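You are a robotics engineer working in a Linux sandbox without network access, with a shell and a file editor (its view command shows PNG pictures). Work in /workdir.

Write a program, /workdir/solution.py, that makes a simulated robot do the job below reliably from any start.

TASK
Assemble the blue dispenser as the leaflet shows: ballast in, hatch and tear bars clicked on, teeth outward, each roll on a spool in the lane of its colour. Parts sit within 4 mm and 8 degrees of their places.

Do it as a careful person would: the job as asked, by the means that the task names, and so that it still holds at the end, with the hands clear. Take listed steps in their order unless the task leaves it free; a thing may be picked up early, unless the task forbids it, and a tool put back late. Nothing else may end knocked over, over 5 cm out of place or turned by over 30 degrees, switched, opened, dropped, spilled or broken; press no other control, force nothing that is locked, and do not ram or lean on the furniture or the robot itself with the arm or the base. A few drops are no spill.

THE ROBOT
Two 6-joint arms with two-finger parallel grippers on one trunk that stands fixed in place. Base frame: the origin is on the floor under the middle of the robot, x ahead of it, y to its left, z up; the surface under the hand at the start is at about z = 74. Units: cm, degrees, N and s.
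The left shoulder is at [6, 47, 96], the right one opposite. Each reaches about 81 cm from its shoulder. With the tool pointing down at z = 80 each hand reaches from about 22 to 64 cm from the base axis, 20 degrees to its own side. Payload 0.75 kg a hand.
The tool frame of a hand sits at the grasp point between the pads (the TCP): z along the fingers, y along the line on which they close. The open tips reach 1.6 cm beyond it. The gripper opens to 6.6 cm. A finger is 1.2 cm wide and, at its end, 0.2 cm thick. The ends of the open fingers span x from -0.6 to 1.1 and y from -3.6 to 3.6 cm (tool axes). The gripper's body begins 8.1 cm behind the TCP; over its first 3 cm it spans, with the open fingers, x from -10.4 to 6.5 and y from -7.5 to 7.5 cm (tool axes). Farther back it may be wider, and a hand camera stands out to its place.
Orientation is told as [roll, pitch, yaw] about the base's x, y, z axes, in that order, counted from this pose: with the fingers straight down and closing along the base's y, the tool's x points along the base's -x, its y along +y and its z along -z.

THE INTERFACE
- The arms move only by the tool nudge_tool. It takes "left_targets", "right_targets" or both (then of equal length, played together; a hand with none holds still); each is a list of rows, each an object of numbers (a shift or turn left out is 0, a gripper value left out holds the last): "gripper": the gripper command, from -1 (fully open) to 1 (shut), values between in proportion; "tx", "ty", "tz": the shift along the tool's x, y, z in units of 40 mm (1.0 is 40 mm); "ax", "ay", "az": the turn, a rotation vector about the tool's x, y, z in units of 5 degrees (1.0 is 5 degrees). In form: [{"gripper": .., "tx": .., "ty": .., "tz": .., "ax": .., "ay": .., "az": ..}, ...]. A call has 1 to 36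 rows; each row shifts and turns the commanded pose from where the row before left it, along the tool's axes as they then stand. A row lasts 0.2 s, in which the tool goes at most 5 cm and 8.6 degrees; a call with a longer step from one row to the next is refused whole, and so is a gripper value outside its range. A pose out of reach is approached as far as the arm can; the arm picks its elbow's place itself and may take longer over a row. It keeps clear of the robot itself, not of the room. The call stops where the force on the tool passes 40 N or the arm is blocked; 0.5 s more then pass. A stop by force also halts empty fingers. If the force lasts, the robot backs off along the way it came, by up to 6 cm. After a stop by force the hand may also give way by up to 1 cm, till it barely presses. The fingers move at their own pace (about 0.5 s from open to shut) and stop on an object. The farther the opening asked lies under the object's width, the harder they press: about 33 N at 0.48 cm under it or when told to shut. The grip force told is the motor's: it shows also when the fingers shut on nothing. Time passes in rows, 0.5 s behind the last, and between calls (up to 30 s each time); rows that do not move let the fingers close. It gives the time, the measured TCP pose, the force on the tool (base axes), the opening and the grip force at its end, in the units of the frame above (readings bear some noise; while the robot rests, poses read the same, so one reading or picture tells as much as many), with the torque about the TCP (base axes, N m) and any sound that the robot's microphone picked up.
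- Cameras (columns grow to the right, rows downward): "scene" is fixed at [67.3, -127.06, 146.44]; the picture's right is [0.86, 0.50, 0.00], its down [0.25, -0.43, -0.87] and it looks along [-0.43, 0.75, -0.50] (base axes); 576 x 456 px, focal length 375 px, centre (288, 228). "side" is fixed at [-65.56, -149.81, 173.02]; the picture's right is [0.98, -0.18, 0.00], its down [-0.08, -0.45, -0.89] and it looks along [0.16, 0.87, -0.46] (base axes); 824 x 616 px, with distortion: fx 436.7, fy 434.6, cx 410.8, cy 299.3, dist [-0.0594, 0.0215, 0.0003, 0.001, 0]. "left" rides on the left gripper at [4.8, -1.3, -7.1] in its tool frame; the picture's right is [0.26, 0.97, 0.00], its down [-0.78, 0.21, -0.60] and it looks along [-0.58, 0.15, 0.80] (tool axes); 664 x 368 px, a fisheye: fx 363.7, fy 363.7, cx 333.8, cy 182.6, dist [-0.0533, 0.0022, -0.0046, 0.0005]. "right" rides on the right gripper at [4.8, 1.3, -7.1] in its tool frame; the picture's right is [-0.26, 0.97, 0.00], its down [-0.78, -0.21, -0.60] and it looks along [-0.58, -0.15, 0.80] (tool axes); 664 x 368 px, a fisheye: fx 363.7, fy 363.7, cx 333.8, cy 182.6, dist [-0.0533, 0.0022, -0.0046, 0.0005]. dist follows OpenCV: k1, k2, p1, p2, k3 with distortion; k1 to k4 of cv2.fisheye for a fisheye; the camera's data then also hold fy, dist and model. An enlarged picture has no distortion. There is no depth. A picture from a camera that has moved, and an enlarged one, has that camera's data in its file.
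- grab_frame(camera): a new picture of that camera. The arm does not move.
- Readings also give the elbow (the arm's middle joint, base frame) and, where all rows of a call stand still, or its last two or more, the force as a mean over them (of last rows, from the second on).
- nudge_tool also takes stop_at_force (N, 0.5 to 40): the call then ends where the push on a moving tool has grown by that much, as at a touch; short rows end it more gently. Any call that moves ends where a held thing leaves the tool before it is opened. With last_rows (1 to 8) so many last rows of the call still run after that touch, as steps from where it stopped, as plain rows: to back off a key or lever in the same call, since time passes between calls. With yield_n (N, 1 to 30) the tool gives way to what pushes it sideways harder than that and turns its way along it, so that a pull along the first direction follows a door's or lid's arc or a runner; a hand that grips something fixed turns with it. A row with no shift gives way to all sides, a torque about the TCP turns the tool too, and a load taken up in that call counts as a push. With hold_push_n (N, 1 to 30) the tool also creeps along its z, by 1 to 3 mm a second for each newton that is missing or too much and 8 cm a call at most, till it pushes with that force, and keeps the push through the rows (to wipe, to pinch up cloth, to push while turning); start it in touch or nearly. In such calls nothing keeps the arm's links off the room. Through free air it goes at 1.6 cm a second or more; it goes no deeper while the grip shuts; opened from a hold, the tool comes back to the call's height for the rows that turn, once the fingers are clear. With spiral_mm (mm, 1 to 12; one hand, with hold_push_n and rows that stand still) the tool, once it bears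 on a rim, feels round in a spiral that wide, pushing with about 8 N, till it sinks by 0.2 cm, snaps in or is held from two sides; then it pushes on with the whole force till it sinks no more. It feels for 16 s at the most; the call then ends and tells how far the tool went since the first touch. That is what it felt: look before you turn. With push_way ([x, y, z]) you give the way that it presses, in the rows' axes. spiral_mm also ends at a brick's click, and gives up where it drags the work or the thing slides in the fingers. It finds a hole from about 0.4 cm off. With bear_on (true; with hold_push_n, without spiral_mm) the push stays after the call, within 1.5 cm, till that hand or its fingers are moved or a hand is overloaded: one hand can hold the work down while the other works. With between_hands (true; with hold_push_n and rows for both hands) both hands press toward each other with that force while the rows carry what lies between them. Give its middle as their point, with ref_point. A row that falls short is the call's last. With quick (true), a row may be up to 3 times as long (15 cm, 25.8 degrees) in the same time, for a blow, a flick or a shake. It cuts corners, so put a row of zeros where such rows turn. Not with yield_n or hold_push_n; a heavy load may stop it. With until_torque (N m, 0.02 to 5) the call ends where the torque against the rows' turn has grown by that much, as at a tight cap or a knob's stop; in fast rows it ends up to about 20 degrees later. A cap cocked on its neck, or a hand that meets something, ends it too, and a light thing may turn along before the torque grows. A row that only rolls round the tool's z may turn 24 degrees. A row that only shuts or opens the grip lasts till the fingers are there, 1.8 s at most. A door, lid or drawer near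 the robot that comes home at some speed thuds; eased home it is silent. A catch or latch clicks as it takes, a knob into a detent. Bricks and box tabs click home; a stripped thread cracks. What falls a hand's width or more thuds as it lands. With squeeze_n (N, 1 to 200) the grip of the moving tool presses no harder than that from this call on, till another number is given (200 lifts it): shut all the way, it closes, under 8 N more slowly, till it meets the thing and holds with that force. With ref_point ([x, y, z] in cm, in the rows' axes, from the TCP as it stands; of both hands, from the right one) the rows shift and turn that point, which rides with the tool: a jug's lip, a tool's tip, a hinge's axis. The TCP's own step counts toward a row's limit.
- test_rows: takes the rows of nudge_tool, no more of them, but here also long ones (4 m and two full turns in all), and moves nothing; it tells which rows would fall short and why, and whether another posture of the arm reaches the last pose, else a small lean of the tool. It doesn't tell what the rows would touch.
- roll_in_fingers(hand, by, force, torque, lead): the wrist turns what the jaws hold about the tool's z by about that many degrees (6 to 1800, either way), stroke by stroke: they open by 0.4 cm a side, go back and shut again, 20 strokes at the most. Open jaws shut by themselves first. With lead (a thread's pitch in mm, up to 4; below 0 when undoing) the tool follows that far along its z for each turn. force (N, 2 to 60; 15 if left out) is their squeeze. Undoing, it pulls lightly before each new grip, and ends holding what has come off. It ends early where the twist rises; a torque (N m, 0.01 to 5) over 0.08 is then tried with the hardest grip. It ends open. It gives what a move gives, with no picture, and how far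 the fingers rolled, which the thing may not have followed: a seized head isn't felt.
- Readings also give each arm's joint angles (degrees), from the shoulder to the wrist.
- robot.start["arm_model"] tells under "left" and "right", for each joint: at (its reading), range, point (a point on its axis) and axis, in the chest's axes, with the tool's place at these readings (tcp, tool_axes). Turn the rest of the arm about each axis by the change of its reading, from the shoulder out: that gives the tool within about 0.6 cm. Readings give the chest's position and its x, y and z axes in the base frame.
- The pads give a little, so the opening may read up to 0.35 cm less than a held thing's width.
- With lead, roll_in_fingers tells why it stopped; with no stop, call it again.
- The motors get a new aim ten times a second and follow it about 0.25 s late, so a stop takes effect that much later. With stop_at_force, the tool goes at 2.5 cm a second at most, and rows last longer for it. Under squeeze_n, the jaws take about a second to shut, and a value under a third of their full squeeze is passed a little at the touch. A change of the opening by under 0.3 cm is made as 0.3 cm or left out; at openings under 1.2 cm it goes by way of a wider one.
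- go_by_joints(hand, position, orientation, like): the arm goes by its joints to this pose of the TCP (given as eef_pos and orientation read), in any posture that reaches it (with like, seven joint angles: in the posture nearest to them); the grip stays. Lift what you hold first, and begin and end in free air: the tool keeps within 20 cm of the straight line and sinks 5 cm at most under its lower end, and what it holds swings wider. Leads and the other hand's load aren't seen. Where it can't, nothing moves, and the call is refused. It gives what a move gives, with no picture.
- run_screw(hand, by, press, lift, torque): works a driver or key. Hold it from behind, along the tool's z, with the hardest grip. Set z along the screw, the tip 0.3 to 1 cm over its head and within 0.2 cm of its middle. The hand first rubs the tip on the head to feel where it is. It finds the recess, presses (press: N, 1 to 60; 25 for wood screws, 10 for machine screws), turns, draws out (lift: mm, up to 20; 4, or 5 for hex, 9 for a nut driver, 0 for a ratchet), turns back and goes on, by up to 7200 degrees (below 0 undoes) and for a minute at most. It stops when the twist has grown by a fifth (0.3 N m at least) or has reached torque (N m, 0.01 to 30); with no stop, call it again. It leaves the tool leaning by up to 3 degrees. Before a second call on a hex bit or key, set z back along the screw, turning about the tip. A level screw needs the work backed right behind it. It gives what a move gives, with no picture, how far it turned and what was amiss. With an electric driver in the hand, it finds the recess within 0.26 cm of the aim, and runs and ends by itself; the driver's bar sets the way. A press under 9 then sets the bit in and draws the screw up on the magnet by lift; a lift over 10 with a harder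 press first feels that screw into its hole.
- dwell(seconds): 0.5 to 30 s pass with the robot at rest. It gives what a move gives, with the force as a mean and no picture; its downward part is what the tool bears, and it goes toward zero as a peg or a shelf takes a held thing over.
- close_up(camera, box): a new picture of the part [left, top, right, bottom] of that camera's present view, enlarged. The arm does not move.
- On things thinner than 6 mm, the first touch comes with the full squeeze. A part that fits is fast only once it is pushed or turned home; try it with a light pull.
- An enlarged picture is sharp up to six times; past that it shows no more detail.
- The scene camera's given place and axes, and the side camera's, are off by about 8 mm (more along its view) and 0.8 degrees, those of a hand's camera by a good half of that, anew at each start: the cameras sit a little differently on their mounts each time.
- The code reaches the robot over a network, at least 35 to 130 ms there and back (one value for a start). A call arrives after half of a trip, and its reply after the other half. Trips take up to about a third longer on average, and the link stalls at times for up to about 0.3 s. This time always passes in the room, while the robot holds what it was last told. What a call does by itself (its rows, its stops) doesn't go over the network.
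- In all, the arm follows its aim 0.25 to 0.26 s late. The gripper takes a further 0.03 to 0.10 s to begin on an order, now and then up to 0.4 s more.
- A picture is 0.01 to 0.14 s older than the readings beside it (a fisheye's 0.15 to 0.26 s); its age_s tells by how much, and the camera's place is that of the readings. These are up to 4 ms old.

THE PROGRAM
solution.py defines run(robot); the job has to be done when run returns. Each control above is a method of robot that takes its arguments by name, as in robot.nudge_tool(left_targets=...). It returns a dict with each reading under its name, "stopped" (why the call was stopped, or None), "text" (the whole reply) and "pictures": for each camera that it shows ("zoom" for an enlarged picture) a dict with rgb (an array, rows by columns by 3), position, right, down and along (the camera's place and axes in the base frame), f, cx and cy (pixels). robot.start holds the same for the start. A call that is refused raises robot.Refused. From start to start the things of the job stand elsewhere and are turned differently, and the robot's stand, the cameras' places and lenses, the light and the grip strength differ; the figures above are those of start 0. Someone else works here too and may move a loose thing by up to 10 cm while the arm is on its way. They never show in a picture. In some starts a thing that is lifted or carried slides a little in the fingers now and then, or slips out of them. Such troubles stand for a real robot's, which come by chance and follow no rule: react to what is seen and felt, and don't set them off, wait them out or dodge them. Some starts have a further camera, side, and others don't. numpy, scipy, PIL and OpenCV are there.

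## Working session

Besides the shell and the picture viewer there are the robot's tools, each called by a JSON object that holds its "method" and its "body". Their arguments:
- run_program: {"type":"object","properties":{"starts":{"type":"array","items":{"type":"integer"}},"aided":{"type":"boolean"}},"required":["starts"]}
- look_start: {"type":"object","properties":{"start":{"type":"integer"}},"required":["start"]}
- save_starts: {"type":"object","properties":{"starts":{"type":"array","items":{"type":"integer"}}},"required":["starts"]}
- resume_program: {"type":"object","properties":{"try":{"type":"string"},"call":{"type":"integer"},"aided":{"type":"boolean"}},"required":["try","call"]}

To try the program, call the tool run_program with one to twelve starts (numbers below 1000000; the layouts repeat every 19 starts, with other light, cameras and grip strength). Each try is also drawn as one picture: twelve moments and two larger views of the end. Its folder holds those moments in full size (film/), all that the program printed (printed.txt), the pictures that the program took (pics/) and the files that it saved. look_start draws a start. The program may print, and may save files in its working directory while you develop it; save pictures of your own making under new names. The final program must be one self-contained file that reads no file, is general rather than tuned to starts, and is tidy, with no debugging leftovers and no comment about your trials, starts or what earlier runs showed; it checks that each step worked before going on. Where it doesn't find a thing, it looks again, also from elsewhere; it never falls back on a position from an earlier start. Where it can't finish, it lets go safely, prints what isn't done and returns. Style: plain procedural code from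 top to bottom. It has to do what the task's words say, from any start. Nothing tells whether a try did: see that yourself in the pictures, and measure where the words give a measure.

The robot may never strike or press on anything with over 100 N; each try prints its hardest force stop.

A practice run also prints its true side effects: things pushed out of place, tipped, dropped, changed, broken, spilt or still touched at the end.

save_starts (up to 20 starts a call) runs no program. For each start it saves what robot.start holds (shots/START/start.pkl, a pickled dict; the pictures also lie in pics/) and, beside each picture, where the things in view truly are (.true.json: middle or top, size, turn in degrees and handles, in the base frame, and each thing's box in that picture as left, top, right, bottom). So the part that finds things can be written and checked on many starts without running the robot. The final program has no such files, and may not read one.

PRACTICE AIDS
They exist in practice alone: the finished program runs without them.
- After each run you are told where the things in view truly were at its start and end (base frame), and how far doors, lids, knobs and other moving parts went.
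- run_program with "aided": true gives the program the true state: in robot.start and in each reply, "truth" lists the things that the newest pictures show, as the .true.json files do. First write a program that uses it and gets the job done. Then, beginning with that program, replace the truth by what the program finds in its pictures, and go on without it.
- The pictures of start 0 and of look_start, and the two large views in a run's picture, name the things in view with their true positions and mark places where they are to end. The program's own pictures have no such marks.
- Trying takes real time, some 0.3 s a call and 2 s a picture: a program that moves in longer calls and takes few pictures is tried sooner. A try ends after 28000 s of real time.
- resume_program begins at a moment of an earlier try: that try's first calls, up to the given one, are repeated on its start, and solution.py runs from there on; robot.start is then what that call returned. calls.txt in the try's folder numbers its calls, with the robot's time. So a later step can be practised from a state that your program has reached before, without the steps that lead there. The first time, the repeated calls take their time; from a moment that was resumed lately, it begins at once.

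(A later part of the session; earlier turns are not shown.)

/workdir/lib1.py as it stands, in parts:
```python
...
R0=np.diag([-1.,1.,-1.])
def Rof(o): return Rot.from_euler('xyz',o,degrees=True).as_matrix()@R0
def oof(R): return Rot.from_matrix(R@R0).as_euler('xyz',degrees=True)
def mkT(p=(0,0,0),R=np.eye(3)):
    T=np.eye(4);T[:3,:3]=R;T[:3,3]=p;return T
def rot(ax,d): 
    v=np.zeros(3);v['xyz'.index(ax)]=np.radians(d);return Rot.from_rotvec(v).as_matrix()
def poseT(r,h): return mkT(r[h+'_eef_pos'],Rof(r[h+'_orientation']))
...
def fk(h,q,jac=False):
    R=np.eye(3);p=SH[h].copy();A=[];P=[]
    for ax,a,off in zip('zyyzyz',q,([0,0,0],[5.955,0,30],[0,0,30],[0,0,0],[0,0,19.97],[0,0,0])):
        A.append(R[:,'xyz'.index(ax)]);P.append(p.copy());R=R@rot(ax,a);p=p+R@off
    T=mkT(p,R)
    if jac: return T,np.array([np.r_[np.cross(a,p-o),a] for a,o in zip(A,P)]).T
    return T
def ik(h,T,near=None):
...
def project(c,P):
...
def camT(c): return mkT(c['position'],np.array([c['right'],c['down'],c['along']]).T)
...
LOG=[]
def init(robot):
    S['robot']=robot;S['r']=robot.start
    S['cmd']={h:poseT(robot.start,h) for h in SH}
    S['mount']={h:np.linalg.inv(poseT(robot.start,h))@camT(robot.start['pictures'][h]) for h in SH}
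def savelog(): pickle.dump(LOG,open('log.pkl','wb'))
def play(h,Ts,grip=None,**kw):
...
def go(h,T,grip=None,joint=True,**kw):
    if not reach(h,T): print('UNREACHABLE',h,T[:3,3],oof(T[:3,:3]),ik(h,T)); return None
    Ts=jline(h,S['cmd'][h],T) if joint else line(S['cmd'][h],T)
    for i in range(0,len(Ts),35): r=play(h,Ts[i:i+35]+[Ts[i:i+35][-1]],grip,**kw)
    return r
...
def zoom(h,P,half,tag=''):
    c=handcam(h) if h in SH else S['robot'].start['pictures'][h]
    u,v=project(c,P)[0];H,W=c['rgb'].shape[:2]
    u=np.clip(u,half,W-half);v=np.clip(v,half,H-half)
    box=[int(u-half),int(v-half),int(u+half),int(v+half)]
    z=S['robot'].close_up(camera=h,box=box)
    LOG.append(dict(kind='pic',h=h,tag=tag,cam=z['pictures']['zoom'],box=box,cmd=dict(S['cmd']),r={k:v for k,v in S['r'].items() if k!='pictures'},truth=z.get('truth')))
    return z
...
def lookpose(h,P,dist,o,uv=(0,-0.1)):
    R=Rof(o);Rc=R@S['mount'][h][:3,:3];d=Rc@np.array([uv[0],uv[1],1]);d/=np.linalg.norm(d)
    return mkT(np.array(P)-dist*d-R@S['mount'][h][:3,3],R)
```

View /workdir/v/a.png

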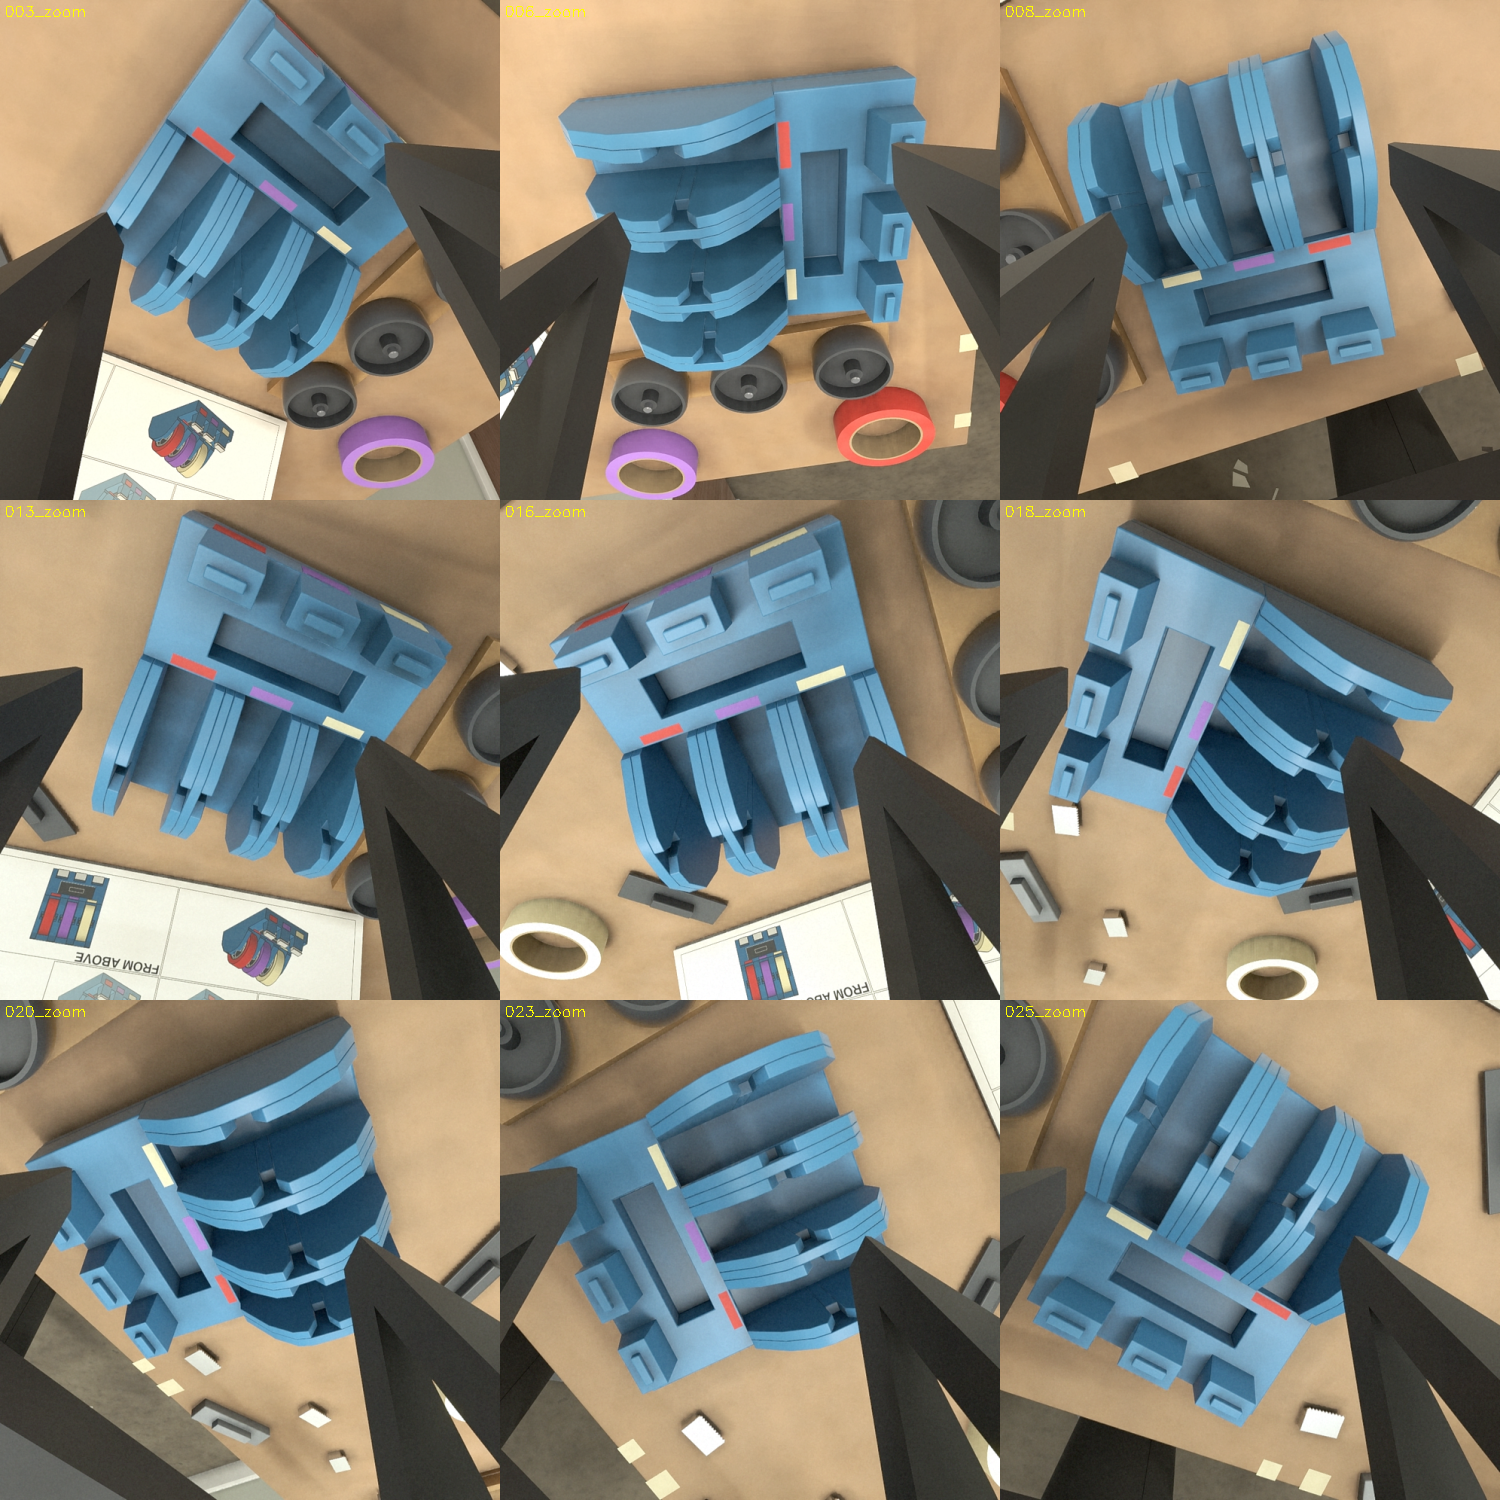

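```bash
cd /workdir; cat > grid.py <<'E'
import sys,cv2,numpy as np
def grid(a,x0,y0,x1,y1,s,step=50,gamma=0.8):
    a=cv2.resize(a[y0:y1,x0:x1],None,fx=s,fy=s,interpolation=cv2.INTER_CUBIC);a=(255*(a/255.)**gamma).astype(np.uint8)
    for x in range(-(-x0//step)*step,x1,step):
        cv2.putText(a,str(x),(int((x-x0)*s),12),0,0.4,(0,0,255),1)
        for y in range(-(-y0//step)*step,y1,step):
            cv2.drawMarker(a,(int((x-x0+.5)*s),int((y-y0+.5)*s)),(0,0,255),cv2.MARKER_CROSS,7)
    for y in range(-(-y0//step)*step,y1,step): cv2.putText(a,str(y),(0,int((y-y0)*s)),0,0.4,(0,0,255),1)
    return a
if __name__=='__main__':
    a=cv2.imread(sys.argv[1]);b=list(map(int,sys.argv[3:7]));cv2.imwrite(sys.argv[2],grid(a,*b,float(sys.argv[7])))
E
python3 grid.py runs/006_start18/pics/018_zoom.png v/a.png 0 0 664 600 2; python3 grid.py runs/006_start18/pics/016_zoom.png v/b.png 0 0 664 600 2
```

```text
(no output)
```

View /workdir/v/a.png

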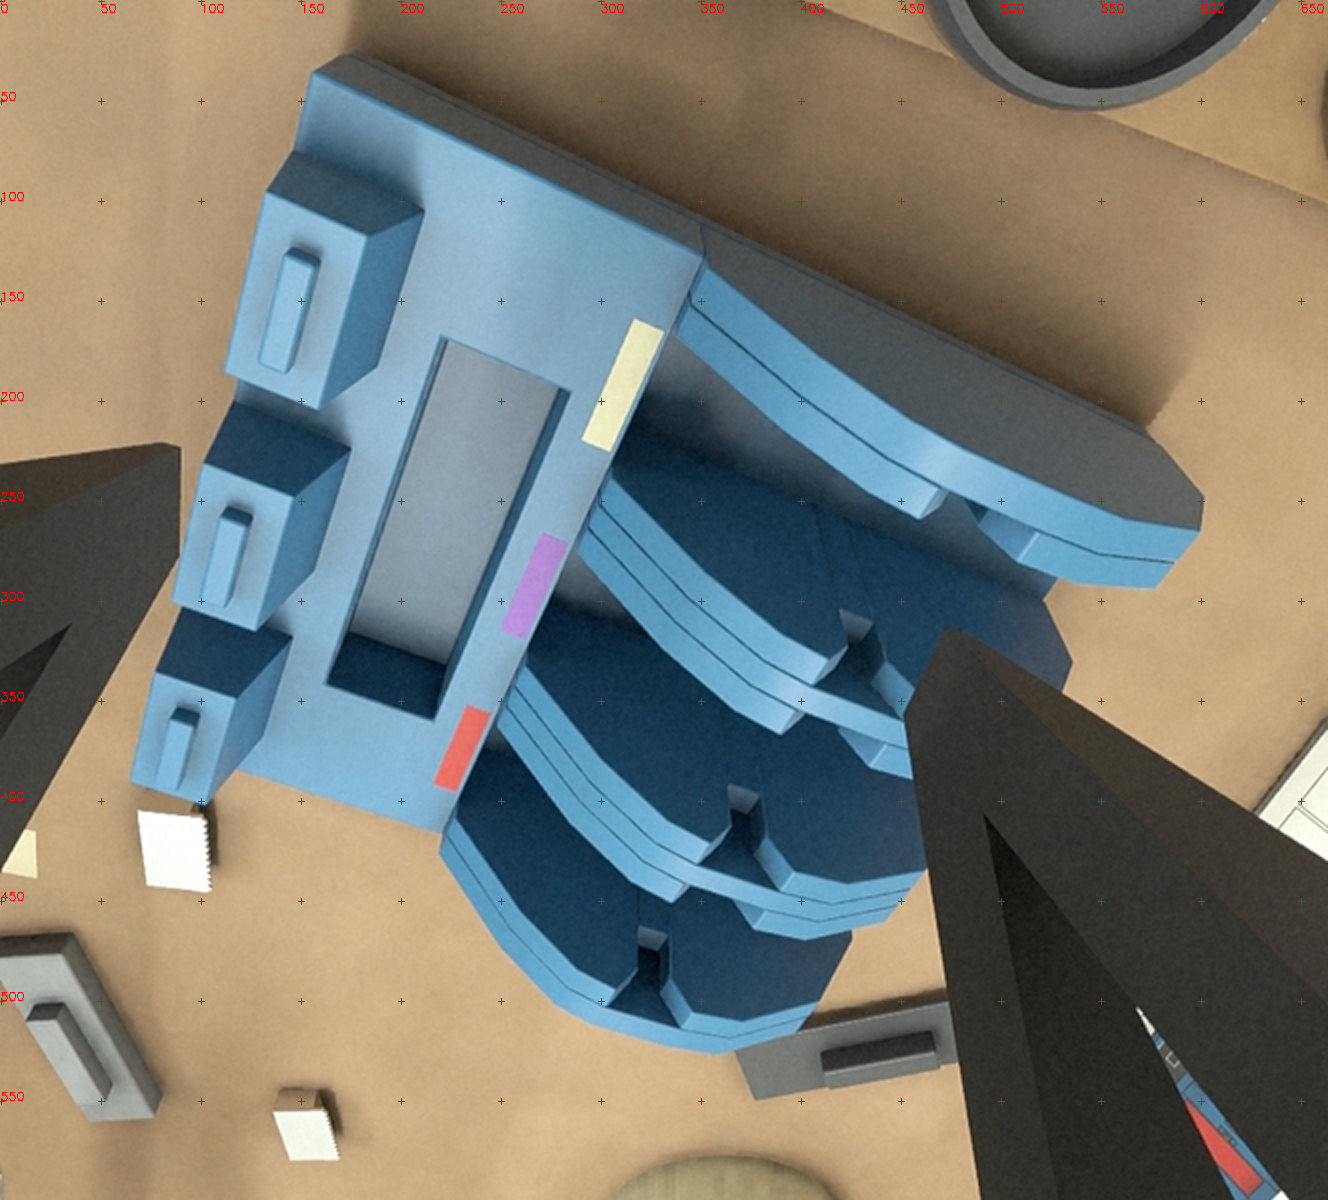

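View /workdir/v/b.png

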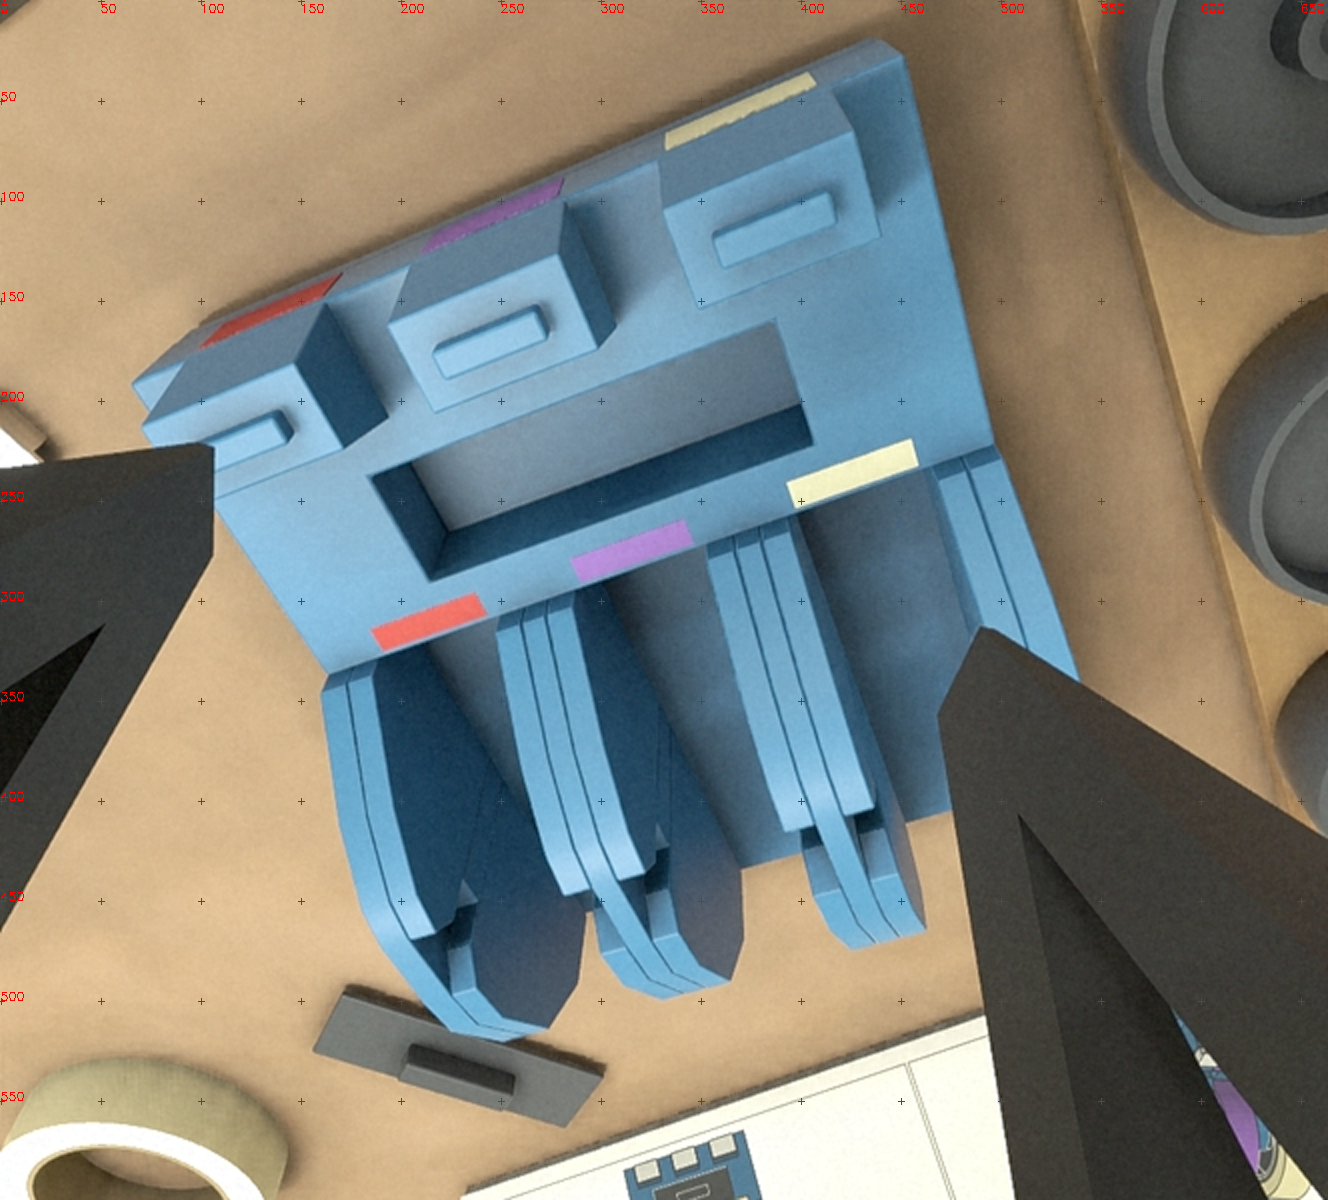

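```bash
cd /workdir; cat > ba1.py <<'E'
exec(open('lib1.py').read())
from scipy.optimize import least_squares
L_=pickle.load(open('runs/006_start18/log.pkl','rb'))
pics=[e for e in L_ if e['kind']=='pic']
TB=mkT([41.9,2.3,74],rot('z',-99))
A="""-W,-L,h 314 72;-W,-L,0 355 52;-W,yb,h 703 253;W,yb,h 443 832;-W,L,0 1147 430;-px,py0,h 442 336;-px,py1,h 571 392;px,py0,h 328 684;px,py1,h 433 720;px,py0,pz 349 632;px,py1,pz 444 664;
-P-lx,ly0,h 635 319;-P-lx,ly1,h 663 331;-P+lx,ly0,h 582 438;-P+lx,ly1,h 609 451;-lx,ly0,h 543 533;-lx,ly1,h 567 543;lx,ly0,h 501 629;lx,ly1,h 525 639;P-lx,ly0,h 467 706;P-lx,ly1,h 490 713;P+lx,ly0,h 434 785;P+lx,ly1,h 456 792;
-P-ttx,tty0,tz 267 191;-P-ttx,tty1,tz 366 235;-P+ttx,tty0,tz 226 371;-P+ttx,tty1,tz 317 409;-P-tbx,tby0,h 296 152;-P-tbx,tby1,h 424 211;-ttx,tty0,tz 203 462;-ttx,tty1,tz 292 495;ttx,tty0,tz 173 598;ttx,tty1,tz 256 629;-tbx,tby1,h 350 448;-tbx,tby0,h 235 402;
P-ttx,tty0,tz 157 671;P-ttx,tty1,tz 236 698;P+ttx,tty0,tz 132 779;P-tbx,tby1,h 291 636;-P-rx,ry0,rz 287 252;-P-rx,ry1,rz 315 262;-P+rx,ry0,rz 260 361;-P+rx,ry1,rz 288 373;
a,s0,sz 840 607;a,s1,sz 872 621;P+a,s0,sz 639 926;P+a,s1,sz 667 934;-P+a,s0,sz -1 -1;P+a,m0,mz 606 990;P+a,m1,mz 690 1020;a,m0,mz 707 862;a,m1,mz 790 872;-P+a,m0,mz 822 678"""
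A=A.replace('a,s0,sz 840 607;a,s1,sz 872 621','-P+a,s0,sz 840 607;-P+a,s1,sz 872 621;a,s0,sz 728 784;a,s1,sz 759 794').replace('-P+a,s0,sz -1 -1;','').replace('707 862','706 853')
B="""-W,-L,h 903 57;-W,-L,0 877 38;-W,yb,h 994 445;W,-L,h 133 383;W,yb,h 329 673;-px,py0,h 776 319;-px,py1,h 814 444;px,py0,h 371 476;px,py1,h 430 582;px,py1,pz 448 530;
-P-lx,ly0,h 912 439;-P-lx,ly1,h 918 464;-P+lx,ly0,h 787 484;-P+lx,ly1,h 794 508;P+lx,ly0,h 372 629;P+lx,ly1,h 382 651;P-lx,ly0,h 476 593;P-lx,ly1,h 486 615;
-P-ttx,tty0,tz 852 130;-P-ttx,tty1,tz 879 236;-P+ttx,tty0,tz 664 210;-P+ttx,tty1,tz 699 308;-ttx,tty0,tz 558 253;-ttx,tty1,tz 598 346;ttx,tty0,tz 388 323;ttx,tty1,tz 436 411;-tbx,tby0,h 566 202;-tbx,tby1,h 616 325;
-rx,ry0,rz 535 308;-rx,ry1,rz 547 334;rx,ry0,rz 432 350;rx,ry1,rz 445 377;-P-fx,-L,fz0 811 72;-P-fx,-L,fz1 816 84;-P+fx,-L,fz0 667 134;-P+fx,-L,fz1 666 150;
P+a,m0,mz 434 933;a,m0,mz 645 873;-P+a,m0,mz 874 809;-a,m0,mz 784 831;P-a,m0,mz 564 896"""
par=dict(h=3.2,yb=-2,px=5,py0=-7,py1=-3.5,pz=.6,P=5.6,lx=1.5,ly0=-3,ly1=-2.2,ttx=1.7,tty0=-10.5,tty1=-8.5,tz=6,tbx=2,tby0=-10.7,tby1=-8,rx=1,ry0=-9.8,ry1=-9.2,rz=6.5,a=1.7,s0=4,s1=5,sz=7,m0=3.5,m1=5.5,mz=9.3,fx=1.5,fz0=1,fz1=2.5)
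obs=[(pics[5]['cam'],[s.split() for s in A.replace('\n','').split(';')]),(pics[4]['cam'],[s.split() for s in B.replace('\n','').split(';')])]
def cam_at(c,T): return dict(c,position=T[:3,3],right=T[:3,0],down=T[:3,1],along=T[:3,2])
def res(x,show=False):
    p=dict(zip(par,x[12:]),W=8.9,L=10.75);o=[]
    for i,(c,ob) in enumerate(obs):
        T=np.linalg.inv(TB)@camT(c)@mkT(x[6*i:6*i+3],Rot.from_rotvec(x[6*i+3:6*i+6]).as_matrix())
        e=project(cam_at(c,T),[eval(s[0],p) for s in ob])-(np.array([s[1:] for s in ob],float)/2-.25)
        if show:
            for s,ee in zip(ob,e):
                if np.abs(ee).max()>1.5: print(s,ee)
        o.append(e.ravel())
    return np.concatenate(o)
s=least_squares(res,np.r_[np.zeros(12),list(par.values())],loss='soft_l1')
print(np.std(res(s.x,True)),{k:round(float(v),2) for k,v in zip(par,s.x[12:])},s.x[:12].reshape(2,6)*[1,1,1,57.3,57.3,57.3])
c=obs[0][0];T=np.linalg.inv(TB)@camT(c)@mkT(s.x[:3],Rot.from_rotvec(s.x[3:6]).as_matrix())
p=dict(zip(par,s.x[12:]))
def bp(u,v,x):
    d=T[:3,:3]@[(u/2-.25-c['cx'])/c['f'],(v/2-.25-c['cy'])/c['f'],1];return T[:3,3]+d*(x-T[0,3])/d[0]
for u,v in ((707,262),(745,302),(790,345),(835,385),(880,415),(915,435),(950,452),(1030,487),(1120,518),(1200,530),(1204,499),(1147,430),(703,225)): print(u,v,bp(u,v,-8.9))
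for u,v in ((637,975),(667,984),(740,1021),(815,1003),(852,937),(560,958),(500,885),(455,818)): print(u,v,bp(u,v,p['P']+p['a']))
E
python3 ba1.py
```

```text
['-W,yb,h', '703', '253'] [0.11 2.01]
['px,py1,pz', '444', '664'] [1.66 0.57]
['P+a,m0,mz', '606', '990'] [2.48 2.05]
['a,m0,mz', '706', '853'] [-0.41 -2.87]
['a,m1,mz', '790', '872'] [0.24 2.04]
['-P+a,m0,mz', '822', '678'] [ 0.91 -7.81]
0.840334300152245 {'h': 3.8, 'yb': -2.4, 'px': 5.04, 'py0': -6.89, 'py1': -3.9, 'pz': 1.01, 'P': 5.63, 'lx': 1.51, 'ly0': -3.19, 'ly1': -2.53, 'ttx': 1.77, 'tty0': -10.46, 'tty1': -8.62, 'tz': 6.96, 'tbx': 1.75, 'tby0': -10.73, 'tby1': -8.06, 'rx': 1.09, 'ry0': -9.81, 'ry1': -9.28, 'rz': 7.45, 'a': 1.77, 's0': 3.34, 's1': 4.2, 'sz': 6.51, 'm0': 2.57, 'm1': 4.81, 'mz': 9.24, 'fx': 1.66, 'fz0': 0.88, 'fz1': 2.74} [[ 0.55 -0.37  0.08 -1.12  0.07  0.3 ]
 [ 0.47 -0.47 -0.1  -0.69 -0.99 -0.53]]
707 262 [-8.9  -2.32  4.07]
745 302 [-8.9  -1.56  5.82]
790 345 [-8.9  -0.72  7.39]
835 385 [-8.9   0.07  8.63]
880 415 [-8.9   0.9   9.21]
915 435 [-8.9   1.58  9.45]
950 452 [-8.9   2.3   9.52]
1030 487 [-8.9   4.05  9.44]
1120 518 [-8.9   6.33  8.82]
1200 530 [-8.9   9.09  7.08]
1204 499 [-8.9  10.54  4.32]
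1147 430 [-8.9  10.81 -0.13]
703 225 [-8.9  -2.28  0.8 ]
637 975 [7.4  3.29 8.33]
667 984 [7.4  4.18 8.32]
740 1021 [7.4  6.34 8.84]
815 1003 [7.4  8.84 7.36]
852 937 [ 7.4  10.57  4.15]
560 958 [7.4  1.1  8.55]
500 885 [ 7.4  -0.78  6.63]
455 818 [ 7.4  -2.36  4.61]
```

```bash
cd /workdir; cat > vis1.py <<'E'
from scipy.spatial import ConvexHull
def box(x0,x1,y0,y1,z0,z1): return [(x,y,z) for x in (x0,x1) for y in (y0,y1) for z in (z0,z1)]
def slab(x0,x1,prof): return [(x,y,z) for x in (x0,x1) for y,z in prof]
def hull(pts):
    pts=np.array(pts,float);eq=ConvexHull(pts).equations
    eq=eq[np.unique(eq.round(4),axis=0,return_index=True)[1]]
    on=np.abs(pts@eq[:,:3].T+eq[:,3])<1e-3
    E=[]
    for i in range(len(pts)):
        for j in range(i):
            f=np.flatnonzero(on[i]&on[j])
            if len(f)==2 and eq[f[0],:3]@eq[f[1],:3]<0.85: E.append((i,j))
    return eq,E
def make_model(solids,lines=(),step=0.2):
    H=[hull(s) for s in solids];V=[];idx=[];n0=0
    segs=[]
    for s,(eq,E) in zip(solids,H):
        segs+=[(n0+i,n0+j,False) for i,j in E];V+=list(s);n0+=len(s)
    for a,b in lines:
        segs.append((n0,n0+1,True));V+=[a,b];n0+=2
    V=np.array(V,float)
    for i,j,keep in segs:
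        n=max(1,int(np.linalg.norm(V[i]-V[j])/step))
        idx+=[(i,j,(k+.5)/n,keep) for k in range(n)]
    idx=np.array(idx);I,J,t=idx[:,0].astype(int),idx[:,1].astype(int),idx[:,2:3]
    P=V[I]*(1-t)+V[J]*t;D=V[J]-V[I];D/=np.linalg.norm(D,axis=1,keepdims=True)
    u=np.cross(D,[0.31,0.57,0.76]);u/=np.linalg.norm(u,axis=1,keepdims=True);w=np.cross(D,u)
    fill=np.zeros(len(P))
    for a in np.arange(24)*np.pi/12:
        Q=P+0.02*(np.cos(a)*u+np.sin(a)*w)
        fill+=np.any([(Q@eq[:,:3].T+eq[:,3]).max(1)<0 for eq,_ in H],axis=0)
    k=((np.abs(fill-12)>1.5)&(fill<22))|(idx[:,3]>0)
    return dict(P=P[k],D=D[k],planes=[h[0] for h in H],I=I[k],J=J[k],t=t[k])
def hidden(planes,P,eye,margin=0.03):
    out=np.zeros(len(P),bool);d=eye-P
    for eq in planes:
        s=P@eq[:,:3].T+eq[:,3]+margin;v=d@eq[:,:3].T
        with np.errstate(divide='ignore',invalid='ignore'): t=-s/v
        out|=np.where(v<0,t,0).max(1).clip(0)<np.where(v>=0,t,1).min(1).clip(None,1)
    return out
def proj(c,Q):
    return project(dict(c,position=np.zeros(3),right=np.array([1.,0,0]),down=np.array([0,1.,0]),along=np.array([0,0,1.])),Q)
def app(T,P): return np.asarray(P)@T[:3,:3].T+T[:3,3]
def expm(x): return mkT(x[:3],Rot.from_rotvec(x[3:6]).as_matrix())
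def visible(m,c,T):
    eye=np.linalg.inv(T)[:3,3];Q=app(T,m['P']);uv=proj(c,Q);H,W=c['rgb'].shape[:2]
    k=np.flatnonzero((Q[:,2]>1)&(uv[:,0]>3)&(uv[:,0]<W-4)&(uv[:,1]>3)&(uv[:,1]<H-4))
    return k[~hidden(m['planes'],m['P'][k],eye)]
def prep(c):
    if 'img' not in c: c['img']=cv2.GaussianBlur(np.sqrt(c['rgb'].astype(np.float32)+10),(0,0),0.8)
    return c['img']
def measure(c,T,P,D,R):
    img=prep(c);Q=app(T,P);uv=proj(c,Q);t=proj(c,app(T,P+0.01*D))-uv;t/=np.linalg.norm(t,axis=1,keepdims=True)+1e-9
    n=np.c_[-t[:,1],t[:,0]];s=np.arange(-R-2,R+3)
    prof=0
    for a in (-2,-1,0,1,2):
        X=(uv+a*t)[:,None]+s[None,:,None]*n[:,None]
        prof=prof+cv2.remap(img,X[...,0].astype(np.float32),X[...,1].astype(np.float32),cv2.INTER_LINEAR,borderMode=cv2.BORDER_REPLICATE)/5
    g=np.linalg.norm(prof[:,2:]-prof[:,:-2],axis=2)
    a,b,d=g[:,:-2],g[:,1:-1],g[:,2:]
    peak=(b>=a)&(b>d)&(b>0.15)
    off=s[2:-2]+0.5*(a-d)/np.minimum(a-2*b+d,-1e-6)
    sc=np.where(peak,np.minimum(b,0.8)*np.exp(-0.5*(s[2:-2]/(0.6*R))**2),0)
    j=sc.argmax(1);i=np.arange(len(j))
    return uv,n,np.where(peak[i,j],off[i,j],0),np.where(peak[i,j],np.minimum(b[i,j],0.8)/0.8,0)
def fit(m,c,T,Rs=(12,8,6,4,3,3)):
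    for R in Rs:
        k=visible(m,c,T);P=m['P'][k];uv,n,off,w=measure(c,T,P,m['D'][k],R)
        tgt=uv+n*off[:,None]
        for it in range(3):
            uv=proj(c,app(T,P));e=((tgt-uv)*n).sum(1)
            Jm=np.array([((proj(c,app(T@expm(1e-4*d),P))-uv)*n).sum(1)/1e-4 for d in np.eye(6)]).T
            ww=w/(1+(e/(0.25*R))**2)**2
            T=T@expm(np.linalg.solve(Jm.T@(Jm*ww[:,None])+1e-3*np.eye(6),Jm.T@(ww*e)))
    return T,k,tgt,n,w,e
def draw(m,c,T,s=2,col=(0,0,255),img=None):
    a=img if img is not None else cv2.resize((255*(c['rgb'][...,::-1]/255.)**0.8).astype(np.uint8),None,fx=s,fy=s,interpolation=cv2.INTER_CUBIC)
    k=visible(m,c,T)
    for u,v in (proj(c,app(T,m['P'][k]))+.5)*s-.5: cv2.circle(a,(int(round(u)),int(round(v))),1,col,-1)
    return a
E
cat > body1.py <<'E'
PAR=dict(h=3.8,yb=-2.4,px=5.04,py0=-6.89,py1=-3.9,pz=1.0,P=5.63,lx=1.5,ly0=-3.19,ly1=-2.53,ttx=1.75,tty0=-10.46,tty1=-8.62,tz=6.96,tby1=-8.06,rx=1.1,ry0=-9.83,ry1=-9.27,rz=7.45,a=1.75,b=2.45,s0=3.32,s1=4.2,sz=6.5,nz=8.3,m0=2.6,m1=4.85,fx=1.66,fz0=0.88,fz1=2.74,
 w0=4.5,y1=-0.75,z1=6.7,y2=1.1,z2=8.55,y3=6.3,z3=8.8,y4=8.85,z4=7.3,z5=4.15,top=9.3,W=8.9,L=10.75)
def body(p):
    g=type('o',(),p);W,L,h=g.W,g.L,g.h
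    S=[box(-W,W,-L,L,0,g.pz),box(-W,W,-L,g.py0,g.pz,h),box(-W,W,g.py1,g.yb,g.pz,h),box(-W,-g.px,g.py0,g.py1,g.pz,h),box(g.px,W,g.py0,g.py1,g.pz,h)]
    front=[(g.yb,g.pz),(g.yb,g.w0),(g.y1,g.z1),(g.y2,g.z2),(g.m0,g.top)];back=[(g.m1,g.top),(g.y3,g.z3),(g.y4,g.z4),(L,g.z5),(L,g.pz)]
    lines=[]
    for x in (-g.P,0,g.P):
        S.append(slab(x-g.ttx,x+g.ttx,[(-L,h),(g.tty0,g.tz),(g.tty1,g.tz),(g.tby1,h)]))
        S.append(box(x-g.rx,x+g.rx,g.ry0,g.ry1,g.tz,g.rz))
        for s in (-1,1):
            S.append(slab(x+s*g.a,x+s*g.b,front+[(g.s0,g.nz),(g.s0,g.pz)]))
            S.append(slab(x+s*g.a,x+s*g.b,back+[(g.s1,g.pz),(g.s1,g.nz)]))
            S.append(box(x+s*g.a,x+s*g.b,g.s0,g.s1,g.pz,g.sz))
        for q in ([(x-g.lx,g.ly0,h),(x+g.lx,g.ly0,h),(x+g.lx,g.ly1,h),(x-g.lx,g.ly1,h)],[(x-g.fx,-L,g.fz0),(x+g.fx,-L,g.fz0),(x+g.fx,-L,g.fz1),(x-g.fx,-L,g.fz1)]):
            lines+=[(q[i-1],q[i]) for i in range(4)]
    for x0,x1 in ((-W,-g.P-g.b),(-g.P+g.b,-g.b),(g.b,g.P-g.b),(g.P+g.b,W)): S.append(slab(x0,x1,front+back))
    return S,lines
E
cat > ba2.py <<'E'
exec(open('lib1.py').read());exec(open('vis1.py').read());exec(open('body1.py').read())
from scipy.optimize import least_squares
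from mont import mont
pics=[e for e in pickle.load(open('runs/006_start18/log.pkl','rb')) if e['kind']=='pic']
TB=mkT([41.9,2.3,74],rot('z',-99))
def coarse(m,c,T,R=40):
    img=prep(c);gx=cv2.Sobel(img,cv2.CV_32F,1,0)/4;gy=cv2.Sobel(img,cv2.CV_32F,0,1)/4
    maps=[]
    for a in np.arange(8)*np.pi/8:
        al=np.linalg.norm(gx*np.cos(a)+gy*np.sin(a),axis=2);ac=np.linalg.norm(-gx*np.sin(a)+gy*np.cos(a),axis=2)
        maps.append(cv2.GaussianBlur(np.clip(al-1.5*ac,0,.5).astype(np.float32),(0,0),2.))
    maps=np.pad(np.array(maps),((0,0),(R,R),(R,R)))
    k=visible(m,c,T)[::3];uv=proj(c,app(T,m['P'][k]));t=proj(c,app(T,m['P'][k]+.01*m['D'][k]))-uv
    b=np.round((np.arctan2(t[:,0],-t[:,1])%np.pi)/(np.pi/8)).astype(int)%8
    sc=sum(maps[bb,v:v+2*R+1,u:u+2*R+1] for bb,(u,v) in zip(b,uv.round().astype(int)))
    dv,du=np.array(np.unravel_index(sc.argmax(),sc.shape))-R
    z=app(T,m['P'][k])[:,2].mean()
    return mkT([du*z/c['f'],dv*z/c['f'],0])@T
p=dict(PAR);m=make_model(*body(p))
Ts=[fit(m,e['cam'],coarse(m,e['cam'],np.linalg.inv(camT(e['cam']))@TB))[0] for e in pics]
free=[k for k in p if k not in('W',)]
for rep in range(3):
    m=make_model(*body(p));obs=[fit(m,e['cam'],T,(4,3,3)) for e,T in zip(pics,Ts)];Ts=[o[0] for o in obs]
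    def res(x):
        S,l=body(dict(p,**dict(zip(free,x))));V=np.array([v for s in S for v in s]+[v for s in l for v in s]);P=V[m['I']]*(1-m['t'])+V[m['J']]*m['t']
        return np.concatenate([((proj(e['cam'],app(o[0]@expm(x[len(free)+6*i:][:6]),P[o[1]]))-o[2])*o[3]).sum(1)*o[4] for i,(e,o) in enumerate(zip(pics,obs))]+[3*(x[:len(free)]-[PAR[k] for k in free])])
    s=least_squares(res,np.r_[[p[k] for k in free],np.zeros(6*len(pics))],loss='cauchy',f_scale=.4,max_nfev=8)
    p.update(zip(free,s.x));Ts=[T@expm(s.x[len(free)+6*i:][:6]) for i,T in enumerate(Ts)]
    print(np.median(np.abs(s.fun[s.fun!=0])),{k:round(float(v),2) for k,v in p.items()})
m=make_model(*body(p))
for e,T in zip(pics,Ts):
    E=np.linalg.inv(camT(e['cam']))@TB@np.linalg.inv(T);print(e['h'],e['tag'],E[:3,3],Rot.from_matrix(E[:3,:3]).as_rotvec(degrees=True))
cv2.imwrite('v/a.png',draw(m,pics[5]['cam'],Ts[5]))
pickle.dump((p,Ts),open('body_fit.pkl','wb'))
E
time python3 ba2.py
```

```text
0.26831713949243075 {'h': 3.79, 'yb': -2.37, 'px': 5.03, 'py0': -6.88, 'py1': -3.84, 'pz': 1.04, 'P': 5.62, 'lx': 1.51, 'ly0': -3.3, 'ly1': -2.45, 'ttx': 1.79, 'tty0': -10.46, 'tty1': -8.58, 'tz': 6.99, 'tby1': -7.99, 'rx': 1.07, 'ry0': -9.8, 'ry1': -9.25, 'rz': 7.55, 'a': 1.75, 'b': 2.41, 's0': 3.3, 's1': 4.23, 'sz': 6.55, 'nz': 8.14, 'm0': 2.67, 'm1': 4.85, 'fx': 1.63, 'fz0': 0.95, 'fz1': 2.8, 'w0': 4.55, 'y1': -0.7, 'z1': 6.71, 'y2': 1.13, 'z2': 8.55, 'y3': 6.38, 'z3': 8.88, 'y4': 8.94, 'z4': 7.36, 'z5': 4.02, 'top': 9.13, 'W': 8.9, 'L': 10.74}
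0.23757652260505757 {'h': 3.78, 'yb': -2.37, 'px': 5.03, 'py0': -6.88, 'py1': -3.84, 'pz': 1.04, 'P': 5.61, 'lx': 1.52, 'ly0': -3.19, 'ly1': -2.43, 'ttx': 1.79, 'tty0': -10.47, 'tty1': -8.58, 'tz': 6.99, 'tby1': -8.0, 'rx': 1.06, 'ry0': -9.8, 'ry1': -9.26, 'rz': 7.56, 'a': 1.75, 'b': 2.45, 's0': 3.3, 's1': 4.23, 'sz': 6.55, 'nz': 8.11, 'm0': 2.67, 'm1': 4.85, 'fx': 1.63, 'fz0': 0.96, 'fz1': 2.82, 'w0': 4.55, 'y1': -0.7, 'z1': 6.72, 'y2': 1.13, 'z2': 8.56, 'y3': 6.38, 'z3': 8.9, 'y4': 8.95, 'z4': 7.34, 'z5': 4.02, 'top': 9.12, 'W': 8.9, 'L': 10.74}
0.22035708726157477 {'h': 3.75, 'yb': -2.35, 'px': 5.03, 'py0': -6.87, 'py1': -3.83, 'pz': 1.01, 'P': 5.61, 'lx': 1.51, 'ly0': -3.19, 'ly1': -2.36, 'ttx': 1.78, 'tty0': -10.44, 'tty1': -8.56, 'tz': 6.96, 'tby1': -7.98, 'rx': 1.06, 'ry0': -9.78, 'ry1': -9.23, 'rz': 7.53, 'a': 1.74, 'b': 2.46, 's0': 3.33, 's1': 4.26, 'sz': 6.48, 'nz': 8.04, 'm0': 2.7, 'm1': 4.87, 'fx': 1.63, 'fz0': 1.06, 'fz1': 3.12, 'w0': 4.53, 'y1': -0.19, 'z1': 7.25, 'y2': 1.4, 'z2': 8.68, 'y3': 6.38, 'z3': 8.86, 'y4': 8.99, 'z4': 7.25, 'z5': 3.96, 'top': 9.04, 'W': 8.9, 'L': 10.73}
right 45 0 [-0.19  0.23 -0.39] [ 1.2   0.09 -0.76]
right 90 0 [-0.35  0.17 -0.49] [ 0.99  1.11 -0.02]
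right 170 25 [ 0.01 -0.1  -0.22] [-0.76  1.25 -0.01]
left 0 0 [ 0.63 -0.77 -0.18] [ 0.34 -1.28 -0.64]
left 45 0 [ 0.35 -0.63  0.02] [-0.99 -0.71 -0.38]
left 90 0 [ 0.44 -0.42  0.18] [-1.22  0.35  0.44]
left 135 0 [ 0.6  -0.31  0.16] [-0.4   1.19  1.1 ]
left 135 25 [ 0.63 -0.17  0.22] [-0.8   0.92  1.15]
left 170 25 [ 0.75 -0.06  0.09] [0.05 1.5  0.9 ]
real	0m18.540s
user	0m21.056s
sys	0m0.905s
```

View /workdir/v/a.png

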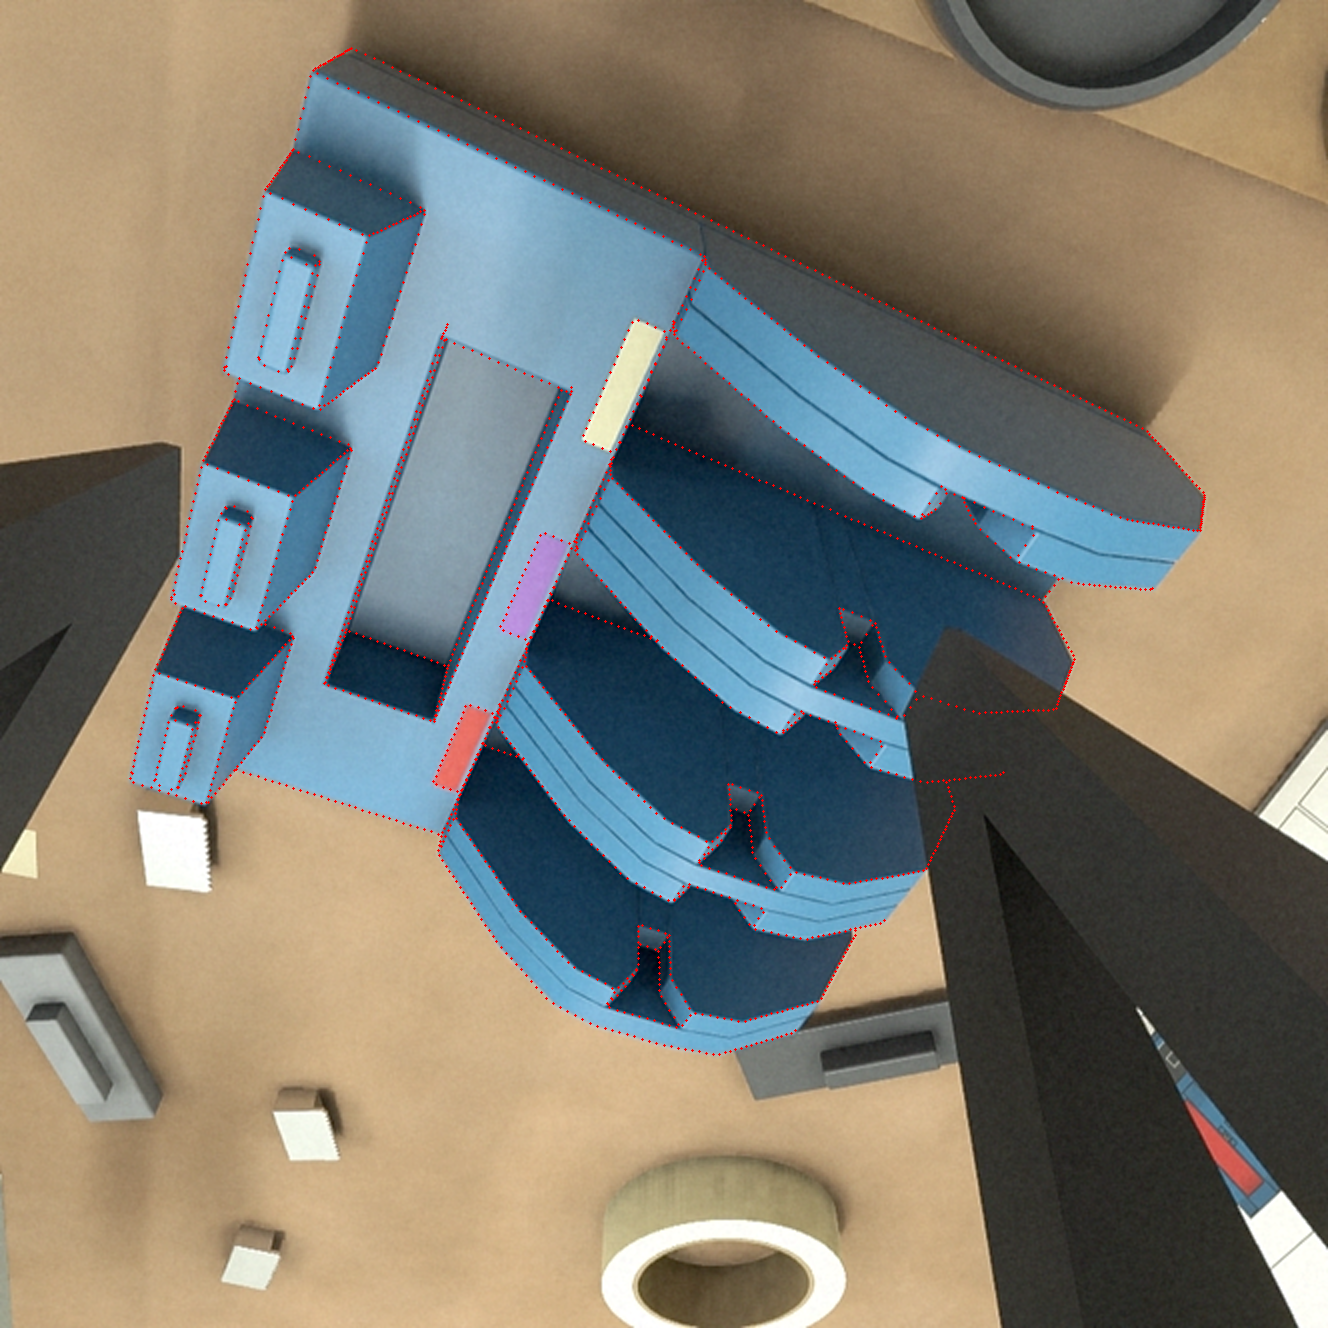

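```bash
cd /workdir; cat lib1.py > solution.py; cat >> solution.py <<'E'
def run(robot):
    init(robot)
    B=[t for t in robot.start['truth'] if 'body' in t['name']][0]
    P=np.array(B['centre'])
    for h,o in (('right','left'),('left','right')):
        sg=1 if h=='right' else -1
        go(o,mkT([30,35*sg,100],Rof([0,0,0])))
        for yaw,tilt,dist in ((60,0,24),(20,-25,26)):
            if h=='left' and tilt: continue
            R=rot('z',yaw*sg)@rot('y',tilt)
            T=lookpose(h,P,dist,oof(R@R0))
            if go(h,T) is None: continue
            q0=ik(h,T)
            for j in range(6):
                amp=(1.5,3,3,2,2.5,2)[j]
                for k,a in enumerate((.25,.5,.75,1,.75,.5,.25,0,-.25,-.5,-.75,-1,-.5,0,.5,0)):
                    q=q0.copy();q[j]+=a*amp
                    play(h,[fk(h,q)]*3);LOG[-1]['tag']=(j,a)
                    if k in(3,11) and h=='right': zoom(h,P,170,f'{j} {a}')
        go(h,mkT([30,-25*sg,95],Rof([0,0,0])))
        for g in (6.6,4.0,2.0,0.0):
            play(h,[S['cmd'][h]]*4,grip=g)
            zoom(h,(poseT(S['r'],h)@[0,0,1,1])[:3],184,f'finger {g}')
            if g==2: zoom(h,(poseT(S['r'],h)@[0,0,1,1])[:3],70,f'finger {g}')
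        play(h,[S['cmd'][h]]*4,grip=6.6)
    savelog()
E
```

```text
(no output)
```

{"method": "run_program", "body": {"starts": [9], "aided": true}}

```text
start 9: the program ran to its end; ended at 369 s after 339 calls; force stops 0; side effects: none; picture: runs/007_start9/film.png
truly, at the start (base frame, cm): blue dispenser body middle [42.9, -0.1, 78.6], turned -83.0 degrees; axle spool middle [28.9, 14.5, 76.7], turned 93.0 degrees; cream stay tape roll middle [51.9, -40.3, 75.5], turned 179.0 degrees; axle spool middle [38.9, 15.1, 76.7], turned 93.0 degrees; purple stay tape roll middle [55.8, 32.3, 75.5], turned 149.0 degrees; axle spool middle [48.9, 15.7, 76.7], turned 93.0 degrees; red stay tape roll middle [29.7, 26.0, 75.5], turned -84.0 degrees; iron ballast weight middle [34.5, -32.2, 75.0], turned -164.0 degrees; steel tear bar middle [60.6, -16.8, 74.5], turned 140.0 degrees; steel tear bar middle [59.7, -7.8, 74.5], turned -27.0 degrees; steel tear bar middle [41.8, -23.7, 74.5], turned 71.0 degrees; black ballast hatch middle [48.6, -19.7, 74.9], turned 105.0 degrees; spool board middle [38.9, 15.1, 74.6], turned -87.0 degrees
truly, at the end (base frame, cm): blue dispenser body middle [42.9, -0.1, 78.6], turned -83.0 degrees; axle spool middle [28.9, 14.5, 76.7], turned 93.0 degrees; cream stay tape roll middle [51.9, -40.3, 75.5], turned 179.0 degrees; axle spool middle [38.9, 15.1, 76.7], turned 93.0 degrees; purple stay tape roll middle [55.8, 32.3, 75.5], turned 149.0 degrees; axle spool middle [48.9, 15.7, 76.7], turned 93.0 degrees; red stay tape roll middle [29.7, 26.0, 75.5], turned -84.0 degrees; iron ballast weight middle [34.5, -32.2, 75.0], turned -164.0 degrees; steel tear bar middle [60.6, -16.8, 74.5], turned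 140.0 degrees; steel tear bar middle [59.7, -7.8, 74.5], turned -27.0 degrees; steel tear bar middle [41.8, -23.7, 74.5], turned 71.0 degrees; black ballast hatch middle [48.6, -19.7, 74.9], turned 105.0 degrees; spool board middle [38.9, 15.1, 74.6], turned -87.0 degrees; long partition middle [42.3, -62.7, 76.8], turned -84.0 degrees; long partition middle [46.8, -62.2, 76.8], turned -84.0 degrees; short partition middle [51.3, -61.7, 76.8], turned -84.0 degrees
```

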